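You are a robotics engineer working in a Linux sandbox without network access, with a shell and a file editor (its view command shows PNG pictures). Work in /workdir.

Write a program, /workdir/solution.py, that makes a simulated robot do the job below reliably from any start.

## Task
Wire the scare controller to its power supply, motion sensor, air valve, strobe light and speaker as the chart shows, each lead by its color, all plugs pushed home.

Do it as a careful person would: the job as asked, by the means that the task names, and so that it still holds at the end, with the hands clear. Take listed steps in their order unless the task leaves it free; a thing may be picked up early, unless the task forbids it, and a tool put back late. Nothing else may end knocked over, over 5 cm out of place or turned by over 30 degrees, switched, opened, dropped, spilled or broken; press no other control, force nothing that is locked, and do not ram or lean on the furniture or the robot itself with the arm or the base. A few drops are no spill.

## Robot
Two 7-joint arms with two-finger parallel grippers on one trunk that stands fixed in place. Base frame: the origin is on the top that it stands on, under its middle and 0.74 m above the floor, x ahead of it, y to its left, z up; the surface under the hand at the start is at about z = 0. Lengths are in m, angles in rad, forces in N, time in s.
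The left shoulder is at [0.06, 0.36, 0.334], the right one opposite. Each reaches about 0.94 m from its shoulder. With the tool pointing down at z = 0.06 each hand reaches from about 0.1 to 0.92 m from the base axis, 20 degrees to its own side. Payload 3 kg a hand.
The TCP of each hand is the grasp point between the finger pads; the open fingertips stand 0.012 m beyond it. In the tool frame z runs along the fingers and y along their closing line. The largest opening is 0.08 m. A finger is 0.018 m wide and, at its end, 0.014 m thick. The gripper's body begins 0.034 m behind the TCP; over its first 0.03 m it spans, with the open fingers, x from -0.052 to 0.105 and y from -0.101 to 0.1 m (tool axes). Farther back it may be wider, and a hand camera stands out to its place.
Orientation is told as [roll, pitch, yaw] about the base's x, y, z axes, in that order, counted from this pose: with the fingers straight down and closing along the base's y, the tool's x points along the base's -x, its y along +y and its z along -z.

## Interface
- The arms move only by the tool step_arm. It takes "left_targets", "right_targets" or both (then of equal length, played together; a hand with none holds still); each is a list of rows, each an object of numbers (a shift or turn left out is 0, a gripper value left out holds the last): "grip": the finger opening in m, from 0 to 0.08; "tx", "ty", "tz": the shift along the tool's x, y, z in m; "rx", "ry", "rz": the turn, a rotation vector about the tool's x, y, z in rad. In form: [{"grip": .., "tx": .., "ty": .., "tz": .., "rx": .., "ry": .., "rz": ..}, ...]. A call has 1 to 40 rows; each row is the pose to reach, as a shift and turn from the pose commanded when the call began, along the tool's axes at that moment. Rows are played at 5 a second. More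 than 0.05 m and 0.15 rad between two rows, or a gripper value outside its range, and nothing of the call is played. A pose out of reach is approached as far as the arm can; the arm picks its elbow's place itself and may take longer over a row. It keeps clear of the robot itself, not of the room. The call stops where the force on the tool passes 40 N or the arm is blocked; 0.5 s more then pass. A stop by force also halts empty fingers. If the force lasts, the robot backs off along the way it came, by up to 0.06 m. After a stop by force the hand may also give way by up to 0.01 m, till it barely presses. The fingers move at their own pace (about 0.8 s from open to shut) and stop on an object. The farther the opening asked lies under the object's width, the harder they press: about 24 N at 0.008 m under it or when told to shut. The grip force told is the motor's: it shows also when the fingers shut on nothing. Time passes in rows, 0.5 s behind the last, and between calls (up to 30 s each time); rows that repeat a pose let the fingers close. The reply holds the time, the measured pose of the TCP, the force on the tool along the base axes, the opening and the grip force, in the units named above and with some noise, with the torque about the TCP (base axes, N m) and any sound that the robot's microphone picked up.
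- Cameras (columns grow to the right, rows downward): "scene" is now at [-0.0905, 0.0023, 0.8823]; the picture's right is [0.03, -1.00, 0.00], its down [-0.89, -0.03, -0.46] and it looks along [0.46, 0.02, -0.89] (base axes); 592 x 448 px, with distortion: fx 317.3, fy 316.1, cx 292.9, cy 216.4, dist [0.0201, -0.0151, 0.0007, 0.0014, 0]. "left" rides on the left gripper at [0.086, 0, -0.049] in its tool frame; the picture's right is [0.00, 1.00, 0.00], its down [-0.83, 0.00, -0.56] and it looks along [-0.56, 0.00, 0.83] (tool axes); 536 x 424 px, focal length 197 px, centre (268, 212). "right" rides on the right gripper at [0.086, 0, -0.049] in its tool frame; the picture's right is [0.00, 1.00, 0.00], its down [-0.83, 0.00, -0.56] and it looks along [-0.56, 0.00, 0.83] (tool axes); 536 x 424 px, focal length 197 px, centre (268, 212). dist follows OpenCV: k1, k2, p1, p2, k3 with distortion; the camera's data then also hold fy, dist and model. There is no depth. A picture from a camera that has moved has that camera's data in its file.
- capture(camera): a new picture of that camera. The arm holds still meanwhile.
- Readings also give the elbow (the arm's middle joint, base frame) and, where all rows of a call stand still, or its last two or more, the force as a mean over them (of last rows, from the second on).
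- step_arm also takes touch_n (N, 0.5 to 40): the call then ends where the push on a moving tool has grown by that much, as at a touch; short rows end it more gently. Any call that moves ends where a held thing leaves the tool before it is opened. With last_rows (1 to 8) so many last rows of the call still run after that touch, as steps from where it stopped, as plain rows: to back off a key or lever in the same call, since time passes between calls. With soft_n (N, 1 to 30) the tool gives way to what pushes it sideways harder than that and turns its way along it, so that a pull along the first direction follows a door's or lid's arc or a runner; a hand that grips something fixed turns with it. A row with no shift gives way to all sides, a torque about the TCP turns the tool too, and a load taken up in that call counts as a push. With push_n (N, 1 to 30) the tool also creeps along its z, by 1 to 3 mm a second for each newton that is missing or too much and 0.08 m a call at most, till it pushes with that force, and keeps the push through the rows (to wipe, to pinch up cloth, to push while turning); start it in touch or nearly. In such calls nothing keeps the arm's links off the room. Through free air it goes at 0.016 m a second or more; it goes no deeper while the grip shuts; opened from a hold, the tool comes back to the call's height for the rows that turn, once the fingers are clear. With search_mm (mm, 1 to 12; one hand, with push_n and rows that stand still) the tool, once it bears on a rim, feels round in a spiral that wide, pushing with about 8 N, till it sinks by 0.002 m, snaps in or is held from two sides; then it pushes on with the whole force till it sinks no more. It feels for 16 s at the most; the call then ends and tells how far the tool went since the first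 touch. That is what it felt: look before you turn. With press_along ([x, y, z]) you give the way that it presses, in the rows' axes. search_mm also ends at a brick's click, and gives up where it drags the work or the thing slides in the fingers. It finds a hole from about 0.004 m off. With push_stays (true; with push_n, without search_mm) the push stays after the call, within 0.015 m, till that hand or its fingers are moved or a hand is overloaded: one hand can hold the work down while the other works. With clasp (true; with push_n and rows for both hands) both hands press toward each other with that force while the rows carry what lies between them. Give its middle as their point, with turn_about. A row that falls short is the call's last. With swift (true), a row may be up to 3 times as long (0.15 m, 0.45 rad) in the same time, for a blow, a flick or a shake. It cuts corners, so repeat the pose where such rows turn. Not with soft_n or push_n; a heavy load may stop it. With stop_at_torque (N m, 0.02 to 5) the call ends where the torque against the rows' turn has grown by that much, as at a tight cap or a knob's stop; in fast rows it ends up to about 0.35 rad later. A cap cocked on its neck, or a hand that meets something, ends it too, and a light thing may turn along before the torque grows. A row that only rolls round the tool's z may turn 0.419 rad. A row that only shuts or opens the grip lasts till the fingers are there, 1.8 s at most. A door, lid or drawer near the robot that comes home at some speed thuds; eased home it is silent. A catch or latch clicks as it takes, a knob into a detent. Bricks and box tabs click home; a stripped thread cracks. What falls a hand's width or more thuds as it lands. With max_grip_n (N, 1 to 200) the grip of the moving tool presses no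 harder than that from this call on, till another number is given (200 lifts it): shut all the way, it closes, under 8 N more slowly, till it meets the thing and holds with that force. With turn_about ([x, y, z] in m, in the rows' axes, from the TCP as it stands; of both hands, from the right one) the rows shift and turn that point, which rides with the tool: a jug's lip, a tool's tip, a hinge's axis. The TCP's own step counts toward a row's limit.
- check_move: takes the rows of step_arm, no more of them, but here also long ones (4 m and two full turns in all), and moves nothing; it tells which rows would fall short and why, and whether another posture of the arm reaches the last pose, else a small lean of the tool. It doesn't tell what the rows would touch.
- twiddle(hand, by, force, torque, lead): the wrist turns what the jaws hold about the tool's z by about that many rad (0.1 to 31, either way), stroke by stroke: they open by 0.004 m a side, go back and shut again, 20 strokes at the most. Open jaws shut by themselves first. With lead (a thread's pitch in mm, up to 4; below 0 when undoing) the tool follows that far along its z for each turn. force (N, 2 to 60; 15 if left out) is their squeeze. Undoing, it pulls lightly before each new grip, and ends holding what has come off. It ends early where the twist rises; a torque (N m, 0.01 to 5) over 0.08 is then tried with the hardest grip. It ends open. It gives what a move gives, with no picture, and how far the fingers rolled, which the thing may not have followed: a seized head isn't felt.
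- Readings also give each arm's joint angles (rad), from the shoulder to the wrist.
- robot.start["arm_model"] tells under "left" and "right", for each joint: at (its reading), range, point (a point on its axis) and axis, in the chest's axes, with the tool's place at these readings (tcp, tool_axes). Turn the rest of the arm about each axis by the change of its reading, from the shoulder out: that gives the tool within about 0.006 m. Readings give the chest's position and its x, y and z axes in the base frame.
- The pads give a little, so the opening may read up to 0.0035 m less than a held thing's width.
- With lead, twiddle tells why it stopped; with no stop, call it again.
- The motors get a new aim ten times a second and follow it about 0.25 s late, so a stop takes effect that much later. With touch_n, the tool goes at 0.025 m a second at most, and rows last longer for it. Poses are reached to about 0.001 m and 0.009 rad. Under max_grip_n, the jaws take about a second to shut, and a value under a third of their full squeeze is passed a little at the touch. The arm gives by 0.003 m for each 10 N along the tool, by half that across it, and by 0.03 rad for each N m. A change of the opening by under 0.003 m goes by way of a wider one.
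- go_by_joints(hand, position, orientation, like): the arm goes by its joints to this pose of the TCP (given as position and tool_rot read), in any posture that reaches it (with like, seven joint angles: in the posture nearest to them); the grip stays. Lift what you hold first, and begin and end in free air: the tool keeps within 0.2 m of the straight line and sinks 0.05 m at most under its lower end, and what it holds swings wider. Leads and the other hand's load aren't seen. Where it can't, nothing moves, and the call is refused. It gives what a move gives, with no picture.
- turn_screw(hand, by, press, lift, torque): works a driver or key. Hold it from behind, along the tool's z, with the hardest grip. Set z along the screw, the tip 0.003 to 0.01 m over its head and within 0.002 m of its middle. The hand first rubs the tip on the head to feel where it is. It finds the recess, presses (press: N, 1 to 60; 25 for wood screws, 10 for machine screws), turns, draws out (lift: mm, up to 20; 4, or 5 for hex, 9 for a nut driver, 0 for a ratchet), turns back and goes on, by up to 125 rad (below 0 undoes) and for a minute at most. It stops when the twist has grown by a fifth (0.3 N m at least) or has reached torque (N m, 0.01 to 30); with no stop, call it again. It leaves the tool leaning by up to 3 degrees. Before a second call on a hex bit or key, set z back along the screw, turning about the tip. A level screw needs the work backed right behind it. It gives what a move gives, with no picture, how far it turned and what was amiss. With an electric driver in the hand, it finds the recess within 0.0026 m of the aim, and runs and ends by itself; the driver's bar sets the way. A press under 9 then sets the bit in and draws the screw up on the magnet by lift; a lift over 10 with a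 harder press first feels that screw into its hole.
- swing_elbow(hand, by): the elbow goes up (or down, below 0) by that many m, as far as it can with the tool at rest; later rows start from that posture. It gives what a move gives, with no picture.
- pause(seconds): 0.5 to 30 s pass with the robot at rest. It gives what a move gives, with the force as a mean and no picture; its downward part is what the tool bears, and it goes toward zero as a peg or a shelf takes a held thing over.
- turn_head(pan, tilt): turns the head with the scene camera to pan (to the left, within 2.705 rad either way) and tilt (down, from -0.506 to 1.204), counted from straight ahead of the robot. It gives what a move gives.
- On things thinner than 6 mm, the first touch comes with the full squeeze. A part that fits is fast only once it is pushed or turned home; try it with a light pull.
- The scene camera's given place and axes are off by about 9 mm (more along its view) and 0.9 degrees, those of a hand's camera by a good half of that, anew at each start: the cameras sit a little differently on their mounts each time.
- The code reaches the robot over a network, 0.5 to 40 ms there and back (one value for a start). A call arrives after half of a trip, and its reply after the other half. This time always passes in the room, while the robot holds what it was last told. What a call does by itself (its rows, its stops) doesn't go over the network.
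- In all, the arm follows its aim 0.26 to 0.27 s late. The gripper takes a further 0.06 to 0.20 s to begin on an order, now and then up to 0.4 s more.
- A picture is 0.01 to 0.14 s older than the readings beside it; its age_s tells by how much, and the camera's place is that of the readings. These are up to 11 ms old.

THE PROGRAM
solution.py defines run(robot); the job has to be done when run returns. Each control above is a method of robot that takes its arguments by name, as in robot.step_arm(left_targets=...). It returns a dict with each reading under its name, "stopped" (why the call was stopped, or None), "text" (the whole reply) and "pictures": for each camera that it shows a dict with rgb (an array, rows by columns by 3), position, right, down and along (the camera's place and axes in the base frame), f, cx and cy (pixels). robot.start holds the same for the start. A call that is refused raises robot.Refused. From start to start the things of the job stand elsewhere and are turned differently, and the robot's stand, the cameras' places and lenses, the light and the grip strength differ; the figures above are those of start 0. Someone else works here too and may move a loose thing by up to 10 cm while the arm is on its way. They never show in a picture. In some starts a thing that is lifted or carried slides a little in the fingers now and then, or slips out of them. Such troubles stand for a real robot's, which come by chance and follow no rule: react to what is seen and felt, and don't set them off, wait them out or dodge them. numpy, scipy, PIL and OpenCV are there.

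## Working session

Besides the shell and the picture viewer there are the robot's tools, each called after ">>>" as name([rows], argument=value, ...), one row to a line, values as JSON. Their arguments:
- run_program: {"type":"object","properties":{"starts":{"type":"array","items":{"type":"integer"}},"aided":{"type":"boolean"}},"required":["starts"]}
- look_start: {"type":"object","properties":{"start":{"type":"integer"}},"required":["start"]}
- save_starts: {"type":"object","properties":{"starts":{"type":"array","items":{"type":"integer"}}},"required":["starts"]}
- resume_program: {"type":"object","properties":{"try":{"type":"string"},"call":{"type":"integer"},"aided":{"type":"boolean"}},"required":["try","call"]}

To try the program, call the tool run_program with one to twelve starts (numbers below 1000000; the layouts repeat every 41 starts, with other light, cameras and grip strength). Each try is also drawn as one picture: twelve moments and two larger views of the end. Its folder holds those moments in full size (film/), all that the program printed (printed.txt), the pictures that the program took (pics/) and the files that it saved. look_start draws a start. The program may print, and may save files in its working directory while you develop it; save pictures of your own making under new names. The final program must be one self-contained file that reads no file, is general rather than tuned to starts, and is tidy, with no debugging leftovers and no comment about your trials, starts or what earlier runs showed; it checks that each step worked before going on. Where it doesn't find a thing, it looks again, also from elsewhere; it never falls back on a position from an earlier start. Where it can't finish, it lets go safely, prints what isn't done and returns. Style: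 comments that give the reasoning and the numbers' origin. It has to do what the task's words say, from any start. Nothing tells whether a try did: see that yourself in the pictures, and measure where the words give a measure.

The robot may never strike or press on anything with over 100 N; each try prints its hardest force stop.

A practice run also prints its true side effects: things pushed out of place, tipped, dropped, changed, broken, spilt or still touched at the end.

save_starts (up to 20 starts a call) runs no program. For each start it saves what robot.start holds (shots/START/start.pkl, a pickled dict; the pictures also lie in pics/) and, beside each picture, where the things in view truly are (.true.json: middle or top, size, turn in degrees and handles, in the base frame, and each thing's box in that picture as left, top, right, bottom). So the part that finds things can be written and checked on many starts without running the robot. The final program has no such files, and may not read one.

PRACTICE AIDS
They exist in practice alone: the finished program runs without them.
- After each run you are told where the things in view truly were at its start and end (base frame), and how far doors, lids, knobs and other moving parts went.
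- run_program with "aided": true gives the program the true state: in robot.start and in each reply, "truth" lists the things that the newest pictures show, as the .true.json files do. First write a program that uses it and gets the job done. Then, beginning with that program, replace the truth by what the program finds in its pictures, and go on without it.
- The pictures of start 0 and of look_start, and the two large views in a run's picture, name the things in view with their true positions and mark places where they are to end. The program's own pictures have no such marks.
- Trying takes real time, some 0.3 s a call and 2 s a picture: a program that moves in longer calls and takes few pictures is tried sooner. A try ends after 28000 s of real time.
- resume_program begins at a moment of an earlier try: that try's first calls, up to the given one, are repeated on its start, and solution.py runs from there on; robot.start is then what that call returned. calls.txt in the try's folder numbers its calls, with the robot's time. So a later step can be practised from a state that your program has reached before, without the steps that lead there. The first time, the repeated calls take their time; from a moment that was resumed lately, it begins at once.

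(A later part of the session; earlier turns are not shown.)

>>> run_program(starts=[422,423,424,425,426,427,428,429,430,431,432,433], aided=false)

```text
start 422: the program ran to its end; ended at 1414 s after 724 calls; force stops 0; side effects: none; picture: runs/047_start422/film.png
truly, at the start (base frame, m): yellow lead middle [0.392, -0.018, 0.003]; yellow plug middle [0.41, 0.221, 0.007], turned -1.0 degrees; yellow plug middle [0.37, -0.257, 0.007], turned -4.0 degrees; black lead middle [0.25, -0.188, 0.003]; black plug middle [0.226, 0.048, 0.007], turned 6.0 degrees; black plug middle [0.272, -0.425, 0.007], turned -175.0 degrees; green lead middle [0.368, 0.074, 0.003]; green plug middle [0.407, 0.346, 0.007], turned -8.0 degrees; green plug middle [0.326, -0.198, 0.007], turned 171.0 degrees; blue lead middle [0.411, -0.102, 0.003]; blue plug middle [0.425, 0.135, 0.007], turned 179.0 degrees; blue plug middle [0.398, -0.34, 0.007], turned 2.0 degrees; red lead middle [0.316, -0.039, 0.003]; red plug middle [0.319, 0.199, 0.007], turned -1.0 degrees; red plug middle [0.312, -0.276, 0.007], turned 0.0 degrees; wiring chart middle [0.677, -0.107, 0.133], turned -90.0 degrees
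truly, at the end (base frame, m): yellow lead middle [0.375, 0.114, 0.025]; yellow plug middle [0.438, 0.215, 0.042], turned 15.0 degrees; yellow plug middle [0.438, 0.133, 0.042], turned -88.0 degrees; black lead middle [0.334, 0.173, 0.02]; black plug middle [0.436, 0.315, 0.042], turned -59.0 degrees; black plug middle [0.436, 0.089, 0.042], turned -143.0 degrees; green lead middle [0.335, -0.131, 0.014]; green plug middle [0.438, 0.045, 0.042], turned -73.0 degrees; green plug middle [0.438, -0.325, 0.042], turned -143.0 degrees; blue lead middle [0.337, -0.071, 0.017]; blue plug middle [0.436, 0.001, 0.042], turned -14.0 degrees; blue plug middle [0.436, -0.218, 0.042], turned -160.0 degrees; red lead middle [0.359, -0.032, 0.023]; red plug middle [0.436, -0.043, 0.042], turned -91.0 degrees; red plug middle [0.436, -0.125, 0.042], turned -96.0 degrees
Once more for the blue lead: stopped in row 7 (right hand): the held thing left the tool; the commanded pose is now the measured one
All ten plugs sit where the chart shows them, and each was pressed home.

start 423: the program ran to its end; ended at 1271 s after 637 calls; force stops 0; side effects: none; picture: runs/047_start423/film.png
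truly, at the start (base frame, m): yellow lead middle [0.418, -0.01, 0.003]; yellow plug middle [0.415, 0.23, 0.007], turned -180.0 degrees; yellow plug middle [0.421, -0.25, 0.007], turned 1.0 degrees; black lead middle [0.16, -0.047, 0.003]; black plug middle [0.14, 0.19, 0.007], turned 5.0 degrees; black plug middle [0.177, -0.284, 0.007], turned -176.0 degrees; green lead middle [0.316, 0.084, 0.003]; green plug middle [0.275, 0.355, 0.007], turned -170.0 degrees; green plug middle [0.359, -0.186, 0.007], turned -170.0 degrees; blue lead middle [0.392, -0.134, 0.003]; blue plug middle [0.412, 0.102, 0.007], turned -5.0 degrees; blue plug middle [0.371, -0.371, 0.007], turned 174.0 degrees; red lead middle [0.301, -0.045, 0.004]; red plug middle [0.357, 0.172, 0.007], turned -39.0 degrees; red plug middle [0.328, -0.277, 0.007], turned -175.0 degrees; wiring chart middle [0.676, 0.092, 0.133], turned -91.0 degrees
truly, at the end (base frame, m): yellow lead middle [0.348, 0.111, 0.022]; yellow plug middle [0.438, 0.215, 0.042], turned -47.0 degrees; yellow plug middle [0.438, 0.133, 0.042], turned -156.0 degrees; black lead middle [0.321, 0.201, 0.019]; black plug middle [0.436, 0.315, 0.042], turned -39.0 degrees; black plug middle [0.436, 0.089, 0.042], turned -79.0 degrees; green lead middle [0.337, -0.133, 0.018]; green plug middle [0.438, 0.045, 0.042], turned -74.0 degrees; green plug middle [0.438, -0.325, 0.042], turned -86.0 degrees; blue lead middle [0.324, -0.121, 0.016]; blue plug middle [0.436, 0.001, 0.042], turned 1.0 degrees; blue plug middle [0.436, -0.218, 0.042], turned -40.0 degrees; red lead middle [0.345, -0.032, 0.022]; red plug middle [0.436, -0.043, 0.042], turned -155.0 degrees; red plug middle [0.436, -0.125, 0.042], turned 49.0 degrees
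Once more for the black lead: a pose is out of reach
All ten plugs sit where the chart shows them, and each was pressed home.

start 424: the program ran to its end; ended at 1344 s after 699 calls; force stops 1, the hardest at 40 N; side effects: none; picture: runs/047_start424/film.png
truly, at the start (base frame, m): yellow lead middle [0.43, 0.055, 0.003]; yellow plug middle [0.428, 0.295, 0.007], turned 180.0 degrees; yellow plug middle [0.431, -0.185, 0.007], turned 1.0 degrees; black lead middle [0.181, -0.003, 0.003]; black plug middle [0.175, 0.234, 0.007], turned 2.0 degrees; black plug middle [0.186, -0.241, 0.007], turned -179.0 degrees; green lead middle [0.305, 0.005, 0.003]; green plug middle [0.266, 0.275, 0.007], turned -171.0 degrees; green plug middle [0.35, -0.264, 0.007], turned 4.0 degrees; blue lead middle [0.32, 0.083, 0.004]; blue plug middle [0.309, 0.32, 0.007], turned -179.0 degrees; blue plug middle [0.318, -0.155, 0.008], turned -66.0 degrees; red lead middle [0.361, -0.074, 0.003]; red plug middle [0.311, 0.158, 0.007], turned 13.0 degrees; red plug middle [0.404, -0.308, 0.007], turned 11.0 degrees; wiring chart middle [0.678, 0.04, 0.133], turned -90.0 degrees
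truly, at the end (base frame, m): yellow lead middle [0.316, 0.198, 0.018]; yellow plug middle [0.438, 0.265, 0.042], turned -78.0 degrees; yellow plug middle [0.438, 0.183, 0.042], turned 171.0 degrees; black lead middle [0.321, 0.252, 0.02]; black plug middle [0.436, 0.365, 0.042], turned -27.0 degrees; black plug middle [0.436, 0.139, 0.042], turned -131.0 degrees; green lead middle [0.328, -0.091, 0.021]; green plug middle [0.438, 0.095, 0.042], turned -70.0 degrees; green plug middle [0.438, -0.275, 0.042], turned -161.0 degrees; blue lead middle [0.326, -0.073, 0.02]; blue plug middle [0.436, 0.051, 0.042], turned 83.0 degrees; blue plug middle [0.436, -0.168, 0.042], turned -110.0 degrees; red lead middle [0.319, -0.063, 0.018]; red plug middle [0.436, 0.007, 0.042], turned 80.0 degrees; red plug middle [0.436, -0.075, 0.042], turned -105.0 degrees
Once more for the yellow lead: a finger landed on something
Once more for the yellow lead: the fingers shut to 0.0049 m
Once more for the green lead: it snagged on something
Once more for the black lead: the arm can't make that move
Once more for the black lead: the arm can't make that move
All ten plugs sit where the chart shows them, and each was pressed home.

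start 425: the program ran to its end; ended at 1352 s after 698 calls; force stops 0; side effects: none; picture: runs/047_start425/film.png
truly, at the start (base frame, m): yellow lead middle [0.391, 0.083, 0.003]; yellow plug middle [0.374, 0.322, 0.007], turned -176.0 degrees; yellow plug middle [0.406, -0.157, 0.007], turned 4.0 degrees; black lead middle [0.146, 0.032, 0.003]; black plug middle [0.147, 0.27, 0.007], turned 0.0 degrees; black plug middle [0.143, -0.206, 0.007], turned 179.0 degrees; green lead middle [0.235, 0.031, 0.003]; green plug middle [0.27, 0.304, 0.007], turned -7.0 degrees; green plug middle [0.198, -0.241, 0.007], turned 172.0 degrees; blue lead middle [0.36, -0.117, 0.003]; blue plug middle [0.361, 0.121, 0.007], turned 179.0 degrees; blue plug middle [0.358, -0.355, 0.007], turned 0.0 degrees; red lead middle [0.42, -0.069, 0.003]; red plug middle [0.408, 0.169, 0.007], turned 3.0 degrees; red plug middle [0.43, -0.306, 0.007], turned 3.0 degrees; wiring chart middle [0.677, -0.01, 0.133], turned -93.0 degrees
truly, at the end (base frame, m): yellow lead middle [0.313, 0.165, 0.017]; yellow plug middle [0.438, 0.215, 0.042], turned -85.0 degrees; yellow plug middle [0.438, 0.133, 0.042], turned -101.0 degrees; black lead middle [0.325, 0.188, 0.022]; black plug middle [0.436, 0.315, 0.042], turned 89.0 degrees; black plug middle [0.436, 0.089, 0.042], turned -96.0 degrees; green lead middle [0.328, -0.14, 0.021]; green plug middle [0.438, 0.045, 0.042], turned -34.0 degrees; green plug middle [0.438, -0.325, 0.042], turned -111.0 degrees; blue lead middle [0.321, -0.11, 0.018]; blue plug middle [0.436, 0.001, 0.042], turned -89.0 degrees; blue plug middle [0.436, -0.218, 0.042], turned -104.0 degrees; red lead middle [0.312, -0.079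, 0.019]; red plug middle [0.436, -0.043, 0.042], turned -76.0 degrees; red plug middle [0.436, -0.125, 0.042], turned -103.0 degrees
Once more for the yellow lead: it snagged on something
All ten plugs sit where the chart shows them, and each was pressed home.

start 426: the program ran to its end; ended at 1056 s after 551 calls; force stops 0; side effects: none; picture: runs/047_start426/film.png
truly, at the start (base frame, m): yellow lead middle [0.37, -0.059, 0.003]; yellow plug middle [0.331, 0.177, 0.007], turned -170.0 degrees; yellow plug middle [0.422, -0.292, 0.007], turned 10.0 degrees; black lead middle [0.298, -0.273, 0.003]; black plug middle [0.26, -0.039, 0.007], turned -165.0 degrees; black plug middle [0.318, -0.509, 0.007], turned -176.0 degrees; green lead middle [0.289, -0.005, 0.003]; green plug middle [0.241, 0.265, 0.007], turned 10.0 degrees; green plug middle [0.334, -0.277, 0.007], turned -171.0 degrees; blue lead middle [0.372, -0.169, 0.004]; blue plug middle [0.372, 0.067, 0.007], turned 3.0 degrees; blue plug middle [0.376, -0.406, 0.007], turned -180.0 degrees; red lead middle [0.244, -0.138, 0.003]; red plug middle [0.232, 0.099, 0.007], turned 3.0 degrees; red plug middle [0.254, -0.376, 0.007], turned 3.0 degrees; wiring chart middle [0.673, -0.093, 0.133], turned -88.0 degrees
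truly, at the end (base frame, m): yellow lead middle [0.355, 0.015, 0.02]; yellow plug middle [0.438, 0.115, 0.042], turned -80.0 degrees; yellow plug middle [0.438, 0.033, 0.042], turned -89.0 degrees; black lead middle [0.321, 0.1, 0.019]; black plug middle [0.436, 0.215, 0.042], turned 9.0 degrees; black plug middle [0.436, -0.011, 0.042], turned -104.0 degrees; green lead middle [0.337, -0.225, 0.015]; green plug middle [0.438, -0.055, 0.042], turned 23.0 degrees; green plug middle [0.438, -0.425, 0.041], turned 97.0 degrees; blue lead middle [0.333, -0.183, 0.017]; blue plug middle [0.436, -0.099, 0.042], turned 88.0 degrees; blue plug middle [0.436, -0.318, 0.042], turned -95.0 degrees; red lead middle [0.311, -0.191, 0.02]; red plug middle [0.436, -0.143, 0.042], turned 85.0 degrees; red plug middle [0.436, -0.225, 0.042], turned 108.0 degrees
Once more for the blue lead: stopped in row 4 (left hand): the held thing left the tool; the commanded pose is now the measured one
All ten plugs sit where the chart shows them, and each was pressed home.

start 427: the program ran to its end; ended at 1087 s after 544 calls; force stops 0; side effects: none; picture: runs/047_start427/film.png
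truly, at the start (base frame, m): yellow lead middle [0.349, 0.078, 0.003]; yellow plug middle [0.398, 0.311, 0.007], turned 171.0 degrees; yellow plug middle [0.328, -0.157, 0.007], turned -173.0 degrees; black lead middle [0.166, -0.053, 0.003]; black plug middle [0.108, 0.177, 0.007], turned 15.0 degrees; black plug middle [0.223, -0.284, 0.007], turned -167.0 degrees; green lead middle [0.233, 0.094, 0.003]; green plug middle [0.289, 0.359, 0.007], turned 175.0 degrees; green plug middle [0.169, -0.172, 0.008], turned -73.0 degrees; blue lead middle [0.373, 0.015, 0.004]; blue plug middle [0.327, 0.246, 0.007], turned 14.0 degrees; blue plug middle [0.346, -0.213, 0.007], turned 156.0 degrees; red lead middle [0.266, -0.019, 0.004]; red plug middle [0.219, 0.212, 0.007], turned -40.0 degrees; red plug middle [0.297, -0.254, 0.007], turned -170.0 degrees; short spider leg middle [0.443, 0.457, 0.055], turned 0.0 degrees
truly, at the end (base frame, m): yellow lead middle [0.337, 0.134, 0.019]; yellow plug middle [0.438, 0.215, 0.042], turned 90.0 degrees; yellow plug middle [0.438, 0.133, 0.042], turned 111.0 degrees; black lead middle [0.321, 0.2, 0.02]; black plug middle [0.436, 0.315, 0.042], turned 105.0 degrees; black plug middle [0.436, 0.089, 0.042], turned 133.0 degrees; green lead middle [0.329, -0.14, 0.02]; green plug middle [0.438, 0.045, 0.042], turned -3.0 degrees; green plug middle [0.438, -0.325, 0.042], turned -127.0 degrees; blue lead middle [0.348, -0.065, 0.019]; blue plug middle [0.436, 0.001, 0.042], turned -83.0 degrees; blue plug middle [0.436, -0.218, 0.042], turned -91.0 degrees; red lead middle [0.312, -0.092, 0.017]; red plug middle [0.436, -0.043, 0.042], turned -20.0 degrees; red plug middle [0.436, -0.125, 0.042], turned 179.0 degrees
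Once more for the black lead: the arm can't make that move
All ten plugs sit where the chart shows them, and each was pressed home.

start 428: the program ran to its end; ended at 1118 s after 578 calls; force stops 0; side effects: none; picture: runs/047_start428/film.png
truly, at the start (base frame, m): yellow lead middle [0.334, -0.078, 0.003]; yellow plug middle [0.301, 0.16, 0.007], turned -173.0 degrees; yellow plug middle [0.365, -0.315, 0.007], turned 8.0 degrees; black lead middle [0.158, -0.139, 0.003]; black plug middle [0.118, 0.096, 0.007], turned 10.0 degrees; black plug middle [0.196, -0.373, 0.007], turned -171.0 degrees; green lead middle [0.277, 0.016, 0.003]; green plug middle [0.267, 0.29, 0.007], turned 2.0 degrees; green plug middle [0.285, -0.259, 0.007], turned -178.0 degrees; blue lead middle [0.406, -0.251, 0.003]; blue plug middle [0.398, -0.013, 0.007], turned -178.0 degrees; blue plug middle [0.414, -0.489, 0.007], turned 2.0 degrees; red lead middle [0.281, -0.182, 0.003]; red plug middle [0.24, 0.052, 0.007], turned 10.0 degrees; red plug middle [0.321, -0.416, 0.007], turned 10.0 degrees; wiring chart middle [0.68, -0.059, 0.133], turned -89.0 degrees
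truly, at the end (base frame, m): yellow lead middle [0.339, 0.021, 0.019]; yellow plug middle [0.438, 0.115, 0.042], turned 87.0 degrees; yellow plug middle [0.438, 0.033, 0.042], turned -98.0 degrees; black lead middle [0.321, 0.102, 0.019]; black plug middle [0.436, 0.215, 0.042], turned 21.0 degrees; black plug middle [0.436, -0.011, 0.042], turned -108.0 degrees; green lead middle [0.331, -0.24, 0.016]; green plug middle [0.438, -0.055, 0.042], turned 68.0 degrees; green plug middle [0.438, -0.425, 0.042], turned 92.0 degrees; blue lead middle [0.341, -0.169, 0.018]; blue plug middle [0.436, -0.099, 0.042], turned -83.0 degrees; blue plug middle [0.436, -0.318, 0.042], turned -130.0 degrees; red lead middle [0.312, -0.194, 0.019]; red plug middle [0.436, -0.143, 0.042], turned -65.0 degrees; red plug middle [0.436, -0.225, 0.042], turned -145.0 degrees
All ten plugs sit where the chart shows them, and each was pressed home.

start 429: the program ran to its end; ended at 1573 s after 747 calls; force stops 0; side effects: none; picture: runs/047_start429/film.png
truly, at the start (base frame, m): yellow lead middle [0.332, -0.049, 0.003]; yellow plug middle [0.32, 0.19, 0.007], turned -178.0 degrees; yellow plug middle [0.334, -0.289, 0.007], turned -4.0 degrees; black lead middle [0.17, -0.136, 0.003]; black plug middle [0.172, 0.102, 0.007], turned 0.0 degrees; black plug middle [0.166, -0.373, 0.007], turned 179.0 degrees; green lead middle [0.289, 0.054, 0.003]; green plug middle [0.249, 0.326, 0.007], turned 8.0 degrees; green plug middle [0.327, -0.219, 0.007], turned -172.0 degrees; blue lead middle [0.361, -0.135, 0.003]; blue plug middle [0.374, 0.103, 0.007], turned 175.0 degrees; blue plug middle [0.344, -0.372, 0.007], turned 170.0 degrees; red lead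 middle [0.248, -0.067, 0.003]; red plug middle [0.247, 0.171, 0.007], turned 0.0 degrees; red plug middle [0.248, -0.305, 0.007], turned 1.0 degrees; wiring chart middle [0.678, -0.073, 0.133], turned -86.0 degrees
truly, at the end (base frame, m): yellow lead middle [0.363, 0.053, 0.02]; yellow plug middle [0.438, 0.165, 0.042], turned -44.0 degrees; yellow plug middle [0.438, 0.083, 0.042], turned 90.0 degrees; black lead middle [0.322, 0.151, 0.018]; black plug middle [0.436, 0.265, 0.042], turned -9.0 degrees; black plug middle [0.436, 0.039, 0.042], turned -134.0 degrees; green lead middle [0.33, -0.185, 0.019]; green plug middle [0.438, -0.005, 0.042], turned 0.0 degrees; green plug middle [0.438, -0.375, 0.042], turned 104.0 degrees; blue lead middle [0.333, -0.135, 0.018]; blue plug middle [0.436, -0.049, 0.041], turned 32.0 degrees; blue plug middle [0.435, -0.268, 0.041], turned 175.0 degrees; red lead middle [0.311, -0.142, 0.021]; red plug middle [0.436, -0.093, 0.041], turned -41.0 degrees; red plug middle [0.436, -0.175, 0.042], turned -106.0 degrees
Once more for the blue lead: a finger landed on something
Once more for the yellow lead: it snagged on something
Once more for the yellow lead: the plug did not go in
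Once more for the yellow lead: it snagged on something
Once more for the yellow lead: the fingers shut to 0.0000 m
Once more for the yellow lead: the plug did not go in
Once more for the yellow lead: a finger landed on something
Once more for the green lead: a finger landed on something
All ten plugs sit where the chart shows them, and each was pressed home.

start 430: the program ran to its end; ended at 1275 s after 658 calls; force stops 0; side effects: none; picture: runs/047_start430/film.png
truly, at the start (base frame, m): yellow lead middle [0.376, 0.043, 0.003]; yellow plug middle [0.379, 0.283, 0.007], turned 179.0 degrees; yellow plug middle [0.37, -0.197, 0.007], turned 0.0 degrees; black lead middle [0.323, -0.158, 0.004]; black plug middle [0.287, 0.076, 0.007], turned -108.0 degrees; black plug middle [0.345, -0.395, 0.007], turned -172.0 degrees; green lead middle [0.306, 0.132, 0.003]; green plug middle [0.343, 0.404, 0.007], turned -8.0 degrees; green plug middle [0.267, -0.141, 0.007], turned 172.0 degrees; blue lead middle [0.398, -0.073, 0.003]; blue plug middle [0.4, 0.165, 0.007], turned -179.0 degrees; blue plug middle [0.389, -0.311, 0.007], turned 4.0 degrees; red lead middle [0.298, -0.07, 0.003]; red plug middle [0.325, 0.165, 0.007], turned -5.0 degrees; red plug middle [0.278, -0.306, 0.007], turned -6.0 degrees; short spider leg middle [0.443, 0.507, 0.055], turned 0.0 degrees
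truly, at the end (base frame, m): yellow lead middle [0.313, 0.208, 0.019]; yellow plug middle [0.438, 0.265, 0.042], turned -50.0 degrees; yellow plug middle [0.438, 0.183, 0.042], turned -155.0 degrees; black lead middle [0.322, 0.25, 0.02]; black plug middle [0.436, 0.365, 0.042], turned -82.0 degrees; black plug middle [0.436, 0.139, 0.042], turned -108.0 degrees; green lead middle [0.329, -0.09, 0.019]; green plug middle [0.438, 0.095, 0.042], turned 67.0 degrees; green plug middle [0.438, -0.275, 0.042], turned -158.0 degrees; blue lead middle [0.327, -0.04, 0.017]; blue plug middle [0.436, 0.051, 0.042], turned -5.0 degrees; blue plug middle [0.436, -0.168, 0.042], turned -138.0 degrees; red lead middle [0.321, -0.017, 0.023]; red plug middle [0.436, 0.007, 0.042], turned 88.0 degrees; red plug middle [0.436, -0.075, 0.042], turned -49.0 degrees
All ten plugs sit where the chart shows them, and each was pressed home.

start 431: the program ran to its end; ended at 1633 s after 838 calls; force stops 1, the hardest at 40 N; side effects: none; picture: runs/047_start431/film.png
truly, at the start (base frame, m): yellow lead middle [0.408, 0.086, 0.003]; yellow plug middle [0.387, 0.326, 0.007], turned -176.0 degrees; yellow plug middle [0.425, -0.153, 0.007], turned 5.0 degrees; black lead middle [0.194, 0.023, 0.003]; black plug middle [0.188, 0.261, 0.007], turned 1.0 degrees; black plug middle [0.198, -0.214, 0.007], turned -179.0 degrees; green lead middle [0.368, -0.025, 0.003]; green plug middle [0.405, 0.245, 0.007], turned 177.0 degrees; green plug middle [0.349, -0.297, 0.007], turned -180.0 degrees; blue lead middle [0.397, -0.071, 0.005]; blue plug middle [0.368, 0.165, 0.007], turned 3.0 degrees; blue plug middle [0.403, -0.307, 0.007], turned -7.0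 degrees; red lead middle [0.385, -0.131, 0.004]; red plug middle [0.418, 0.103, 0.008], turned -71.0 degrees; red plug middle [0.354, -0.365, 0.007], turned -4.0 degrees; wiring chart middle [0.675, 0.096, 0.133], turned -92.0 degrees
truly, at the end (base frame, m): yellow lead middle [0.381, 0.097, 0.026]; yellow plug middle [0.438, 0.215, 0.042], turned -89.0 degrees; yellow plug middle [0.438, 0.133, 0.042], turned 103.0 degrees; black lead middle [0.346, 0.161, 0.022]; black plug middle [0.436, 0.315, 0.042], turned -78.0 degrees; black plug middle [0.436, 0.089, 0.042], turned -167.0 degrees; green lead middle [0.349, -0.117, 0.028]; green plug middle [0.438, 0.045, 0.042], turned 79.0 degrees; green plug middle [0.438, -0.325, 0.042], turned 98.0 degrees; blue lead middle [0.335, -0.127, 0.02]; blue plug middle [0.436, 0.001, 0.042], turned -18.0 degrees; blue plug middle [0.436, -0.218, 0.042], turned 106.0 degrees; red lead middle [0.311, -0.082, 0.023]; red plug middle [0.436, -0.043, 0.042], turned -7.0 degrees; red plug middle [0.436, -0.125, 0.042], turned -86.0 degrees
Once more for the blue lead: a finger landed on something
Once more for the black lead: the arm can't make that move
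Once more for the red lead: it snagged on something
Once more for the red lead: it snagged on something
Once more for the green lead: it snagged on something
Once more for the green lead: a finger landed on something
Once more for the green lead: it snagged on something
Once more for the green lead: it snagged on something
Once more for the green lead: the fingers shut to 0.0000 m
All ten plugs sit where the chart shows them, and each was pressed home.

start 432: the program ran to its end; ended at 1218 s after 621 calls; force stops 0; side effects: none; picture: runs/047_start432/film.png
truly, at the start (base frame, m): yellow lead middle [0.398, 0.022, 0.004]; yellow plug middle [0.422, 0.261, 0.007], turned -5.0 degrees; yellow plug middle [0.352, -0.212, 0.007], turned -63.0 degrees; black lead middle [0.328, -0.211, 0.003]; black plug middle [0.368, 0.023, 0.007], turned -8.0 degrees; black plug middle [0.284, -0.445, 0.007], turned 169.0 degrees; green lead middle [0.245, 0.116, 0.003]; green plug middle [0.229, 0.39, 0.007], turned 3.0 degrees; green plug middle [0.262, -0.158, 0.007], turned -176.0 degrees; blue lead middle [0.382, -0.087, 0.003]; blue plug middle [0.381, 0.15, 0.007], turned 178.0 degrees; blue plug middle [0.385, -0.322, 0.007], turned -8.0 degrees; red lead middle [0.255, -0.037, 0.004]; red plug middle [0.168, 0.177, 0.007], turned 38.0 degrees; red plug middle [0.285, -0.271, 0.007], turned -175.0 degrees; wiring chart middle [0.669, 0.036, 0.133], turned -92.0 degrees
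truly, at the end (base frame, m): yellow lead middle [0.318, 0.145, 0.021]; yellow plug middle [0.438, 0.215, 0.042], turned -32.0 degrees; yellow plug middle [0.438, 0.133, 0.042], turned -156.0 degrees; black lead middle [0.362, 0.173, 0.016]; black plug middle [0.436, 0.315, 0.041], turned 89.0 degrees; black plug middle [0.436, 0.089, 0.043], turned 19.0 degrees; green lead middle [0.326, -0.139, 0.023]; green plug middle [0.438, 0.045, 0.042], turned -63.0 degrees; green plug middle [0.438, -0.325, 0.042], turned -133.0 degrees; blue lead middle [0.32, -0.113, 0.02]; blue plug middle [0.435, 0.001, 0.041], turned -90.0 degrees; blue plug middle [0.436, -0.218, 0.042], turned -90.0 degrees; red lead middle [0.328, -0.114, 0.02]; red plug middle [0.436, -0.043, 0.042], turned -80.0 degrees; red plug middle [0.436, -0.125, 0.042], turned -165.0 degrees
Once more for the black lead: the fingers shut to 0.0046 m
Looking again: a finger landed on something
All ten plugs sit where the chart shows them, and each was pressed home.

start 433: the program ran to its end; ended at 1199 s after 588 calls; force stops 0; side effects: none; picture: runs/047_start433/film.png
truly, at the start (base frame, m): yellow lead middle [0.379, -0.015, 0.003]; yellow plug middle [0.348, 0.223, 0.007], turned 7.0 degrees; yellow plug middle [0.414, -0.252, 0.007], turned -166.0 degrees; black lead middle [0.343, -0.199, 0.003]; black plug middle [0.284, 0.03, 0.007], turned -164.0 degrees; black plug middle [0.409, -0.426, 0.007], turned 13.0 degrees; green lead middle [0.263, 0.032, 0.003]; green plug middle [0.251, 0.306, 0.007], turned 2.0 degrees; green plug middle [0.273, -0.243, 0.007], turned -178.0 degrees; blue lead middle [0.409, -0.09, 0.003]; blue plug middle [0.418, 0.148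, 0.007], turned 177.0 degrees; blue plug middle [0.399, -0.327, 0.007], turned -2.0 degrees; red lead middle [0.364, -0.09, 0.005]; red plug middle [0.385, 0.145, 0.007], turned 1.0 degrees; red plug middle [0.35, -0.326, 0.007], turned -134.0 degrees; wiring chart middle [0.668, 0.032, 0.133], turned -90.0 degrees
truly, at the end (base frame, m): yellow lead middle [0.359, 0.106, 0.019]; yellow plug middle [0.438, 0.215, 0.042], turned -60.0 degrees; yellow plug middle [0.438, 0.133, 0.042], turned 114.0 degrees; black lead middle [0.329, 0.217, 0.017]; black plug middle [0.436, 0.315, 0.042], turned -47.0 degrees; black plug middle [0.435, 0.089, 0.041], turned 164.0 degrees; green lead middle [0.329, -0.141, 0.019]; green plug middle [0.438, 0.045, 0.042], turned -12.0 degrees; green plug middle [0.438, -0.325, 0.042], turned -60.0 degrees; blue lead middle [0.328, -0.086, 0.017]; blue plug middle [0.436, 0.001, 0.042], turned -37.0 degrees; blue plug middle [0.436, -0.218, 0.042], turned -148.0 degrees; red lead middle [0.333, -0.063, 0.018]; red plug middle [0.436, -0.043, 0.042], turned 70.0 degrees; red plug middle [0.436, -0.125, 0.042], turned -97.0 degrees
All ten plugs sit where the chart shows them, and each was pressed home.
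```

>>> run_program(starts=[434,435,436,437,438,439,440], aided=false)

```text
start 434: the program ran to its end; ended at 1032 s after 525 calls; force stops 0; side effects: none; picture: runs/048_start434/film.png
truly, at the start (base frame, m): yellow lead middle [0.394, 0.082, 0.003]; yellow plug middle [0.426, 0.32, 0.007], turned 172.0 degrees; yellow plug middle [0.362, -0.156, 0.007], turned -7.0 degrees; black lead middle [0.197, 0.01, 0.003]; black plug middle [0.227, 0.246, 0.007], turned -7.0 degrees; black plug middle [0.165, -0.225, 0.007], turned 172.0 degrees; green lead middle [0.289, 0.078, 0.003]; green plug middle [0.332, 0.349, 0.007], turned -7.0 degrees; green plug middle [0.244, -0.194, 0.007], turned 170.0 degrees; blue lead middle [0.42, -0.092, 0.003]; blue plug middle [0.424, 0.146, 0.007], turned -2.0 degrees; blue plug middle [0.424, -0.33, 0.007], turned 2.0 degrees; red lead middle [0.285, -0.07, 0.003]; red plug middle [0.338, 0.161, 0.007], turned -20.0 degrees; red plug middle [0.249, -0.305, 0.007], turned -7.0 degrees; wiring chart middle [0.673, 0.016, 0.133], turned -91.0 degrees
truly, at the end (base frame, m): yellow lead middle [0.352, 0.108, 0.02]; yellow plug middle [0.438, 0.215, 0.042], turned -87.0 degrees; yellow plug middle [0.438, 0.133, 0.042], turned 174.0 degrees; black lead middle [0.321, 0.202, 0.019]; black plug middle [0.436, 0.315, 0.042], turned -52.0 degrees; black plug middle [0.436, 0.089, 0.042], turned -108.0 degrees; green lead middle [0.329, -0.138, 0.02]; green plug middle [0.438, 0.045, 0.042], turned 24.0 degrees; green plug middle [0.438, -0.325, 0.042], turned -148.0 degrees; blue lead middle [0.337, -0.085, 0.017]; blue plug middle [0.436, 0.001, 0.042], turned -67.0 degrees; blue plug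 middle [0.436, -0.218, 0.042], turned -98.0 degrees; red lead middle [0.327, -0.056, 0.017]; red plug middle [0.436, -0.043, 0.042], turned -90.0 degrees; red plug middle [0.436, -0.125, 0.042], turned -101.0 degrees
All ten plugs sit where the chart shows them, and each was pressed home.

start 435: the program ran to its end; ended at 1029 s after 550 calls; force stops 0; side effects: none; picture: runs/048_start435/film.png
truly, at the start (base frame, m): yellow lead middle [0.321, 0.123, 0.003]; yellow plug middle [0.309, 0.362, 0.007], turned -178.0 degrees; yellow plug middle [0.326, -0.117, 0.007], turned -4.0 degrees; black lead middle [0.242, -0.114, 0.003]; black plug middle [0.222, 0.123, 0.007], turned 5.0 degrees; black plug middle [0.26, -0.351, 0.007], turned -176.0 degrees; green lead middle [0.307, 0.005, 0.004]; green plug middle [0.237, 0.271, 0.007], turned 19.0 degrees; green plug middle [0.365, -0.264, 0.007], turned -168.0 degrees; blue lead middle [0.41, -0.05, 0.003]; blue plug middle [0.412, 0.188, 0.007], turned 179.0 degrees; blue plug middle [0.407, -0.288, 0.007], turned 0.0 degrees; red lead middle [0.284, -0.007, 0.003]; red plug middle [0.294, 0.23, 0.007], turned 4.0 degrees; red plug middle [0.275, -0.244, 0.007], turned -2.0 degrees; wiring chart middle [0.676, -0.012, 0.133], turned -93.0 degrees
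truly, at the end (base frame, m): yellow lead middle [0.338, 0.122, 0.019]; yellow plug middle [0.438, 0.215, 0.042], turned -5.0 degrees; yellow plug middle [0.438, 0.133, 0.042], turned 168.0 degrees; black lead middle [0.321, 0.198, 0.019]; black plug middle [0.436, 0.315, 0.042], turned -93.0 degrees; black plug middle [0.436, 0.089, 0.042], turned 94.0 degrees; green lead middle [0.33, -0.141, 0.016]; green plug middle [0.438, 0.045, 0.042], turned -73.0 degrees; green plug middle [0.438, -0.325, 0.042], turned -130.0 degrees; blue lead middle [0.343, -0.067, 0.018]; blue plug middle [0.436, 0.001, 0.042], turned -17.0 degrees; blue plug middle [0.436, -0.218, 0.041], turned -95.0 degrees; red lead middle [0.311, -0.081, 0.02]; red plug middle [0.436, -0.043, 0.042], turned -68.0 degrees; red plug middle [0.436, -0.125, 0.042], turned -97.0 degrees
Once more for the blue lead: stopped in row 5 (right hand): the held thing left the tool; the commanded pose is now the measured one
All ten plugs sit where the chart shows them, and each was pressed home.

start 436: the program ran to its end; ended at 1016 s after 533 calls; force stops 0; side effects: none; picture: runs/048_start436/film.png
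truly, at the start (base frame, m): yellow lead middle [0.337, 0.077, 0.004]; yellow plug middle [0.318, 0.316, 0.007], turned 2.0 degrees; yellow plug middle [0.356, -0.16, 0.007], turned 179.0 degrees; black lead middle [0.242, -0.145, 0.003]; black plug middle [0.252, 0.093, 0.007], turned -2.0 degrees; black plug middle [0.231, -0.382, 0.007], turned 177.0 degrees; green lead middle [0.296, -0.08, 0.003]; green plug middle [0.257, 0.189, 0.007], turned -171.0 degrees; green plug middle [0.351, -0.346, 0.007], turned 5.0 degrees; blue lead middle [0.381, -0.179, 0.003]; blue plug middle [0.392, 0.058, 0.007], turned -10.0 degrees; blue plug middle [0.391, -0.416, 0.007], turned 5.0 degrees; red lead middle [0.334, -0.098, 0.004]; red plug middle [0.375, 0.135, 0.007], turned -4.0 degrees; red plug middle [0.266, -0.326, 0.007], turned 162.0 degrees; wiring chart middle [0.683, 0.006, 0.133], turned -90.0 degrees
truly, at the end (base frame, m): yellow lead middle [0.347, 0.065, 0.019]; yellow plug middle [0.438, 0.165, 0.042], turned 39.0 degrees; yellow plug middle [0.438, 0.083, 0.042], turned 97.0 degrees; black lead middle [0.321, 0.15, 0.019]; black plug middle [0.436, 0.265, 0.042], turned -57.0 degrees; black plug middle [0.436, 0.039, 0.042], turned -130.0 degrees; green lead middle [0.33, -0.19, 0.017]; green plug middle [0.438, -0.005, 0.042], turned 27.0 degrees; green plug middle [0.438, -0.375, 0.042], turned 106.0 degrees; blue lead middle [0.337, -0.125, 0.017]; blue plug middle [0.436, -0.049, 0.041], turned -27.0 degrees; blue plug middle [0.436, -0.268, 0.042], turned 170.0 degrees; red lead middle [0.339, -0.102, 0.017]; red plug middle [0.436, -0.093, 0.042], turned 48.0 degrees; red plug middle [0.436, -0.175, 0.042], turned -150.0 degrees
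All ten plugs sit where the chart shows them, and each was pressed home.

start 437: the program ran to its end; ended at 1203 s after 612 calls; force stops 0; side effects: none; picture: runs/048_start437/film.png
truly, at the start (base frame, m): yellow lead middle [0.361, 0.107, 0.003]; yellow plug middle [0.368, 0.347, 0.007], turned 178.0 degrees; yellow plug middle [0.353, -0.132, 0.007], turned -2.0 degrees; black lead middle [0.287, -0.137, 0.003]; black plug middle [0.283, 0.101, 0.007], turned 1.0 degrees; black plug middle [0.288, -0.375, 0.007], turned -180.0 degrees; green lead middle [0.239, 0.113, 0.003]; green plug middle [0.224, 0.385, 0.007], turned -175.0 degrees; green plug middle [0.174, -0.143, 0.007], turned -36.0 degrees; blue lead middle [0.409, -0.002, 0.003]; blue plug middle [0.389, 0.235, 0.007], turned -176.0 degrees; blue plug middle [0.428, -0.239, 0.007], turned 5.0 degrees; red lead middle [0.324, 0.086, 0.003]; red plug middle [0.325, 0.324, 0.007], turned 0.0 degrees; red plug middle [0.321, -0.152, 0.007], turned 0.0 degrees; wiring chart middle [0.69, 0.054, 0.133], turned -90.0 degrees
truly, at the end (base frame, m): yellow lead middle [0.313, 0.207, 0.019]; yellow plug middle [0.438, 0.265, 0.042], turned -17.0 degrees; yellow plug middle [0.438, 0.183, 0.042], turned -112.0 degrees; black lead middle [0.322, 0.248, 0.02]; black plug middle [0.436, 0.366, 0.042], turned -20.0 degrees; black plug middle [0.436, 0.139, 0.042], turned 110.0 degrees; green lead middle [0.328, -0.09, 0.02]; green plug middle [0.438, 0.095, 0.042], turned -61.0 degrees; green plug middle [0.438, -0.275, 0.042], turned -122.0 degrees; blue lead middle [0.321, -0.057, 0.017]; blue plug middle [0.436, 0.051, 0.042], turned -31.0 degrees; blue plug middle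 [0.436, -0.168, 0.042], turned 130.0 degrees; red lead middle [0.318, -0.004, 0.017]; red plug middle [0.436, 0.007, 0.042], turned 3.0 degrees; red plug middle [0.436, -0.075, 0.042], turned -140.0 degrees
Once more for the red lead: it snagged on something
All ten plugs sit where the chart shows them, and each was pressed home.

start 438: the program ran to its end; ended at 1239 s after 641 calls; force stops 1, the hardest at 40 N; side effects: none; picture: runs/048_start438/film.png
truly, at the start (base frame, m): yellow lead middle [0.348, 0.009, 0.003]; yellow plug middle [0.357, 0.249, 0.007], turned 177.0 degrees; yellow plug middle [0.338, -0.231, 0.007], turned -2.0 degrees; black lead middle [0.181, -0.003, 0.003]; black plug middle [0.145, 0.232, 0.007], turned 9.0 degrees; black plug middle [0.215, -0.238, 0.007], turned -172.0 degrees; green lead middle [0.295, 0.102, 0.003]; green plug middle [0.33, 0.375, 0.007], turned -7.0 degrees; green plug middle [0.259, -0.17, 0.007], turned 172.0 degrees; blue lead middle [0.361, -0.086, 0.003]; blue plug middle [0.369, 0.152, 0.007], turned 178.0 degrees; blue plug middle [0.352, -0.323, 0.007], turned -2.0 degrees; red lead middle [0.31, -0.115, 0.003]; red plug middle [0.31, 0.123, 0.007], turned 0.0 degrees; red plug middle [0.309, -0.353, 0.007], turned 0.0 degrees; wiring chart middle [0.675, 0.003, 0.133], turned -91.0 degrees
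truly, at the end (base frame, m): yellow lead middle [0.312, 0.169, 0.018]; yellow plug middle [0.438, 0.215, 0.042], turned -49.0 degrees; yellow plug middle [0.438, 0.133, 0.042], turned 126.0 degrees; black lead middle [0.321, 0.193, 0.021]; black plug middle [0.436, 0.315, 0.042], turned -62.0 degrees; black plug middle [0.436, 0.089, 0.042], turned 170.0 degrees; green lead middle [0.329, -0.139, 0.019]; green plug middle [0.438, 0.045, 0.042], turned -46.0 degrees; green plug middle [0.438, -0.325, 0.042], turned -158.0 degrees; blue lead middle [0.322, -0.105, 0.016]; blue plug middle [0.436, 0.001, 0.042], turned -58.0 degrees; blue plug middle [0.436, -0.218, 0.042], turned -148.0 degrees; red lead middle [0.34, -0.118, 0.018]; red plug middle [0.436, -0.043, 0.042], turned 93.0 degrees; red plug middle [0.436, -0.125, 0.042], turned -180.0 degrees
Once more for the black lead: the arm can't make that move
All ten plugs sit where the chart shows them, and each was pressed home.

start 439: the program ran to its end; ended at 1080 s after 549 calls; force stops 0; side effects: none; picture: runs/048_start439/film.png
truly, at the start (base frame, m): yellow lead middle [0.41, 0.023, 0.003]; yellow plug middle [0.406, 0.263, 0.007], turned 179.0 degrees; yellow plug middle [0.391, -0.215, 0.007], turned -40.0 degrees; black lead middle [0.341, -0.054, 0.008]; black plug middle [0.315, 0.183, 0.007], turned 3.0 degrees; black plug middle [0.356, -0.291, 0.007], turned -178.0 degrees; green lead middle [0.345, 0.031, 0.003]; green plug middle [0.349, 0.305, 0.007], turned 1.0 degrees; green plug middle [0.327, -0.243, 0.007], turned 177.0 degrees; blue lead middle [0.401, -0.118, 0.003]; blue plug middle [0.383, 0.119, 0.007], turned -177.0 degrees; blue plug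 middle [0.42, -0.355, 0.007], turned -176.0 degrees; red lead middle [0.298, -0.179, 0.003]; red plug middle [0.293, 0.059, 0.007], turned 1.0 degrees; red plug middle [0.301, -0.417, 0.007], turned 1.0 degrees; wiring chart middle [0.679, -0.071, 0.133], turned -91.0 degrees
truly, at the end (base frame, m): yellow lead middle [0.356, 0.054, 0.019]; yellow plug middle [0.438, 0.165, 0.042], turned 78.0 degrees; yellow plug middle [0.438, 0.083, 0.042], turned 177.0 degrees; black lead middle [0.366, 0.096, 0.027]; black plug middle [0.436, 0.265, 0.042], turned 82.0 degrees; black plug middle [0.436, 0.039, 0.042], turned 95.0 degrees; green lead middle [0.344, -0.176, 0.012]; green plug middle [0.438, -0.005, 0.042], turned -79.0 degrees; green plug middle [0.438, -0.375, 0.042], turned 124.0 degrees; blue lead middle [0.341, -0.124, 0.017]; blue plug middle [0.436, -0.049, 0.042], turned 77.0 degrees; blue plug middle [0.436, -0.268, 0.042], turned -105.0 degrees; red lead middle [0.374, -0.097, 0.036]; red plug middle [0.436, -0.093, 0.042], turned -90.0 degrees; red plug middle [0.436, -0.175, 0.042], turned 90.0 degrees
All ten plugs sit where the chart shows them, and each was pressed home.

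start 440: the program ran to its end; ended at 1089 s after 582 calls; force stops 0; side effects: none; picture: runs/048_start440/film.png
truly, at the start (base frame, m): yellow lead middle [0.415, 0.038, 0.003]; yellow plug middle [0.414, 0.278, 0.007], turned 180.0 degrees; yellow plug middle [0.414, -0.202, 0.007], turned 0.0 degrees; black lead middle [0.218, -0.176, 0.003]; black plug middle [0.211, 0.062, 0.007], turned 2.0 degrees; black plug middle [0.224, -0.413, 0.007], turned -179.0 degrees; green lead middle [0.304, -0.003, 0.004]; green plug middle [0.327, 0.268, 0.007], turned -178.0 degrees; green plug middle [0.275, -0.275, 0.007], turned -1.0 degrees; blue lead middle [0.379, -0.132, 0.003]; blue plug middle [0.403, 0.104, 0.007], turned 174.0 degrees; blue plug middle [0.354, -0.369, 0.007], turned -6.0 degrees; red lead middle [0.28, 0.028, 0.003]; red plug middle [0.233, 0.258, 0.007], turned 3.0 degrees; red plug middle [0.333, -0.2, 0.007], turned 0.0 degrees; wiring chart middle [0.668, -0.018, 0.133], turned -91.0 degrees
truly, at the end (base frame, m): yellow lead middle [0.312, 0.164, 0.018]; yellow plug middle [0.438, 0.216, 0.042], turned 0.0 degrees; yellow plug middle [0.438, 0.133, 0.042], turned 92.0 degrees; black lead middle [0.321, 0.202, 0.021]; black plug middle [0.436, 0.315, 0.042], turned 77.0 degrees; black plug middle [0.436, 0.089, 0.042], turned -106.0 degrees; green lead middle [0.328, -0.136, 0.02]; green plug middle [0.438, 0.045, 0.042], turned -78.0 degrees; green plug middle [0.438, -0.325, 0.042], turned -115.0 degrees; blue lead middle [0.321, -0.108, 0.017]; blue plug middle [0.436, 0.001, 0.042], turned -38.0 degrees; blue plug middle [0.436, -0.218, 0.042], turned -121.0 degrees; red lead middle [0.321, -0.049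, 0.02]; red plug middle [0.436, -0.043, 0.042], turned -86.0 degrees; red plug middle [0.436, -0.125, 0.042], turned 95.0 degrees
Once more for the yellow lead: stopped in row 9 (right hand): the held thing left the tool; the commanded pose is now the measured one
All ten plugs sit where the chart shows them, and each was pressed home.
```

```bash
cd /workdir; cmp solution.py runs/048_start440/solution.py && cmp solution.py runs/044_start241/solution.py && echo "same file"; R="runs/044_* runs/046_* runs/047_* runs/048_*"; ls -d $R | wc -l
for p in "left the tool" "snagged" "finger landed" "fingers shut" "did not go in" "Not done" "All ten"; do echo "$p: $(for d in $R; do grep -l "$p" $d/printed.txt; done | wc -l) tries"; done
for d in $R; do grep -l -E "left the tool" $d/printed.txt; done
echo "any retry:"; for d in $R; do grep -l -E "snagged|finger landed|fingers shut|did not go in" $d/printed.txt; done | wc -l
```

```text
same file
43
left the tool: 6 tries
snagged: 12 tries
finger landed: 11 tries
fingers shut: 7 tries
did not go in: 1 tries
Not done: 0 tries
All ten: 43 tries
runs/044_start241/printed.txt
runs/046_start414/printed.txt
runs/047_start422/printed.txt
runs/047_start426/printed.txt
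runs/048_start435/printed.txt
runs/048_start440/printed.txt
any retry:
20
```

View /workdir/runs/048_start440/film.png

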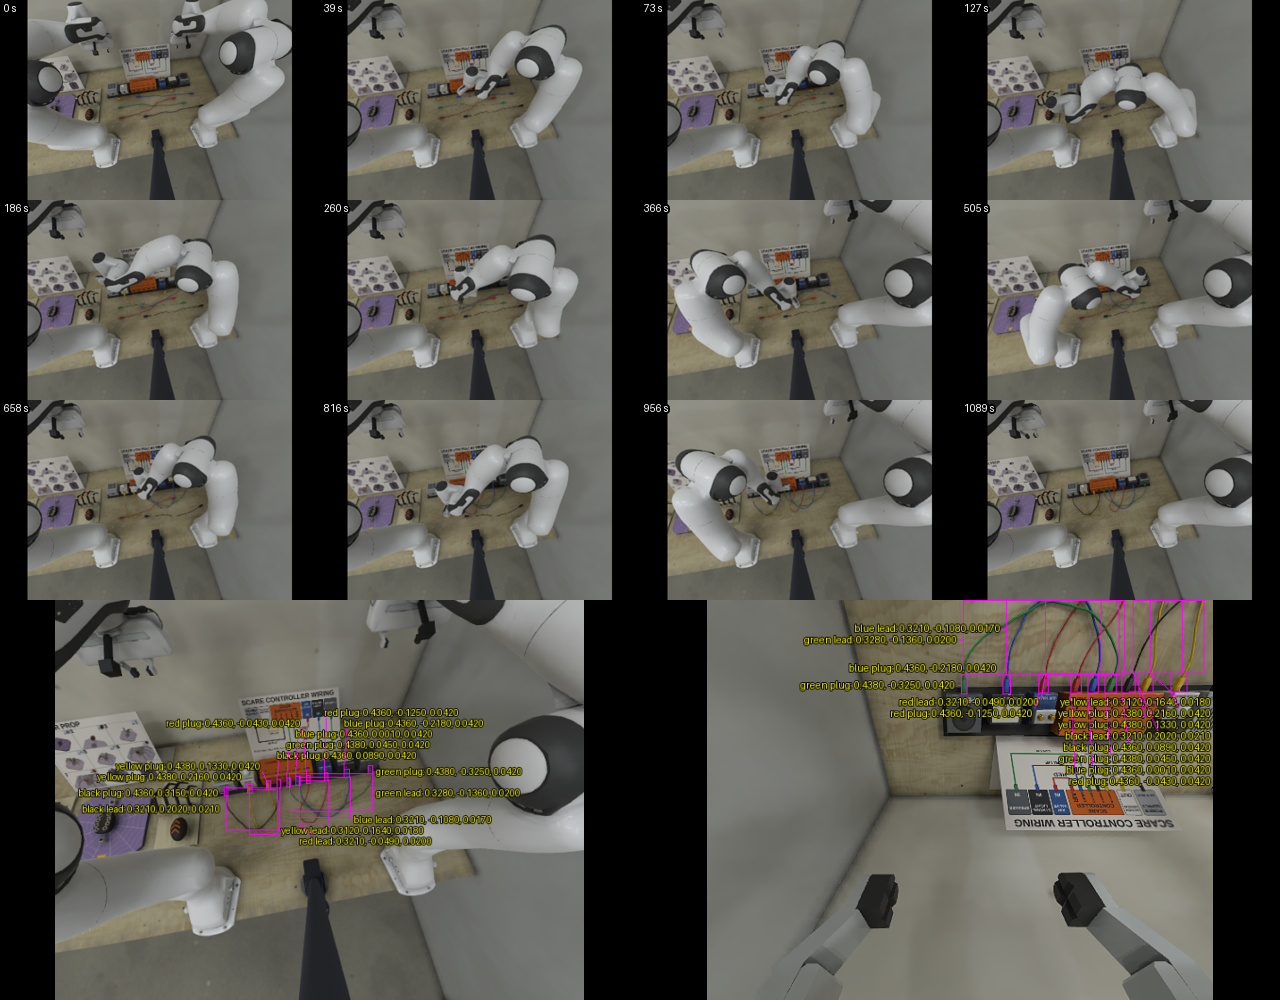

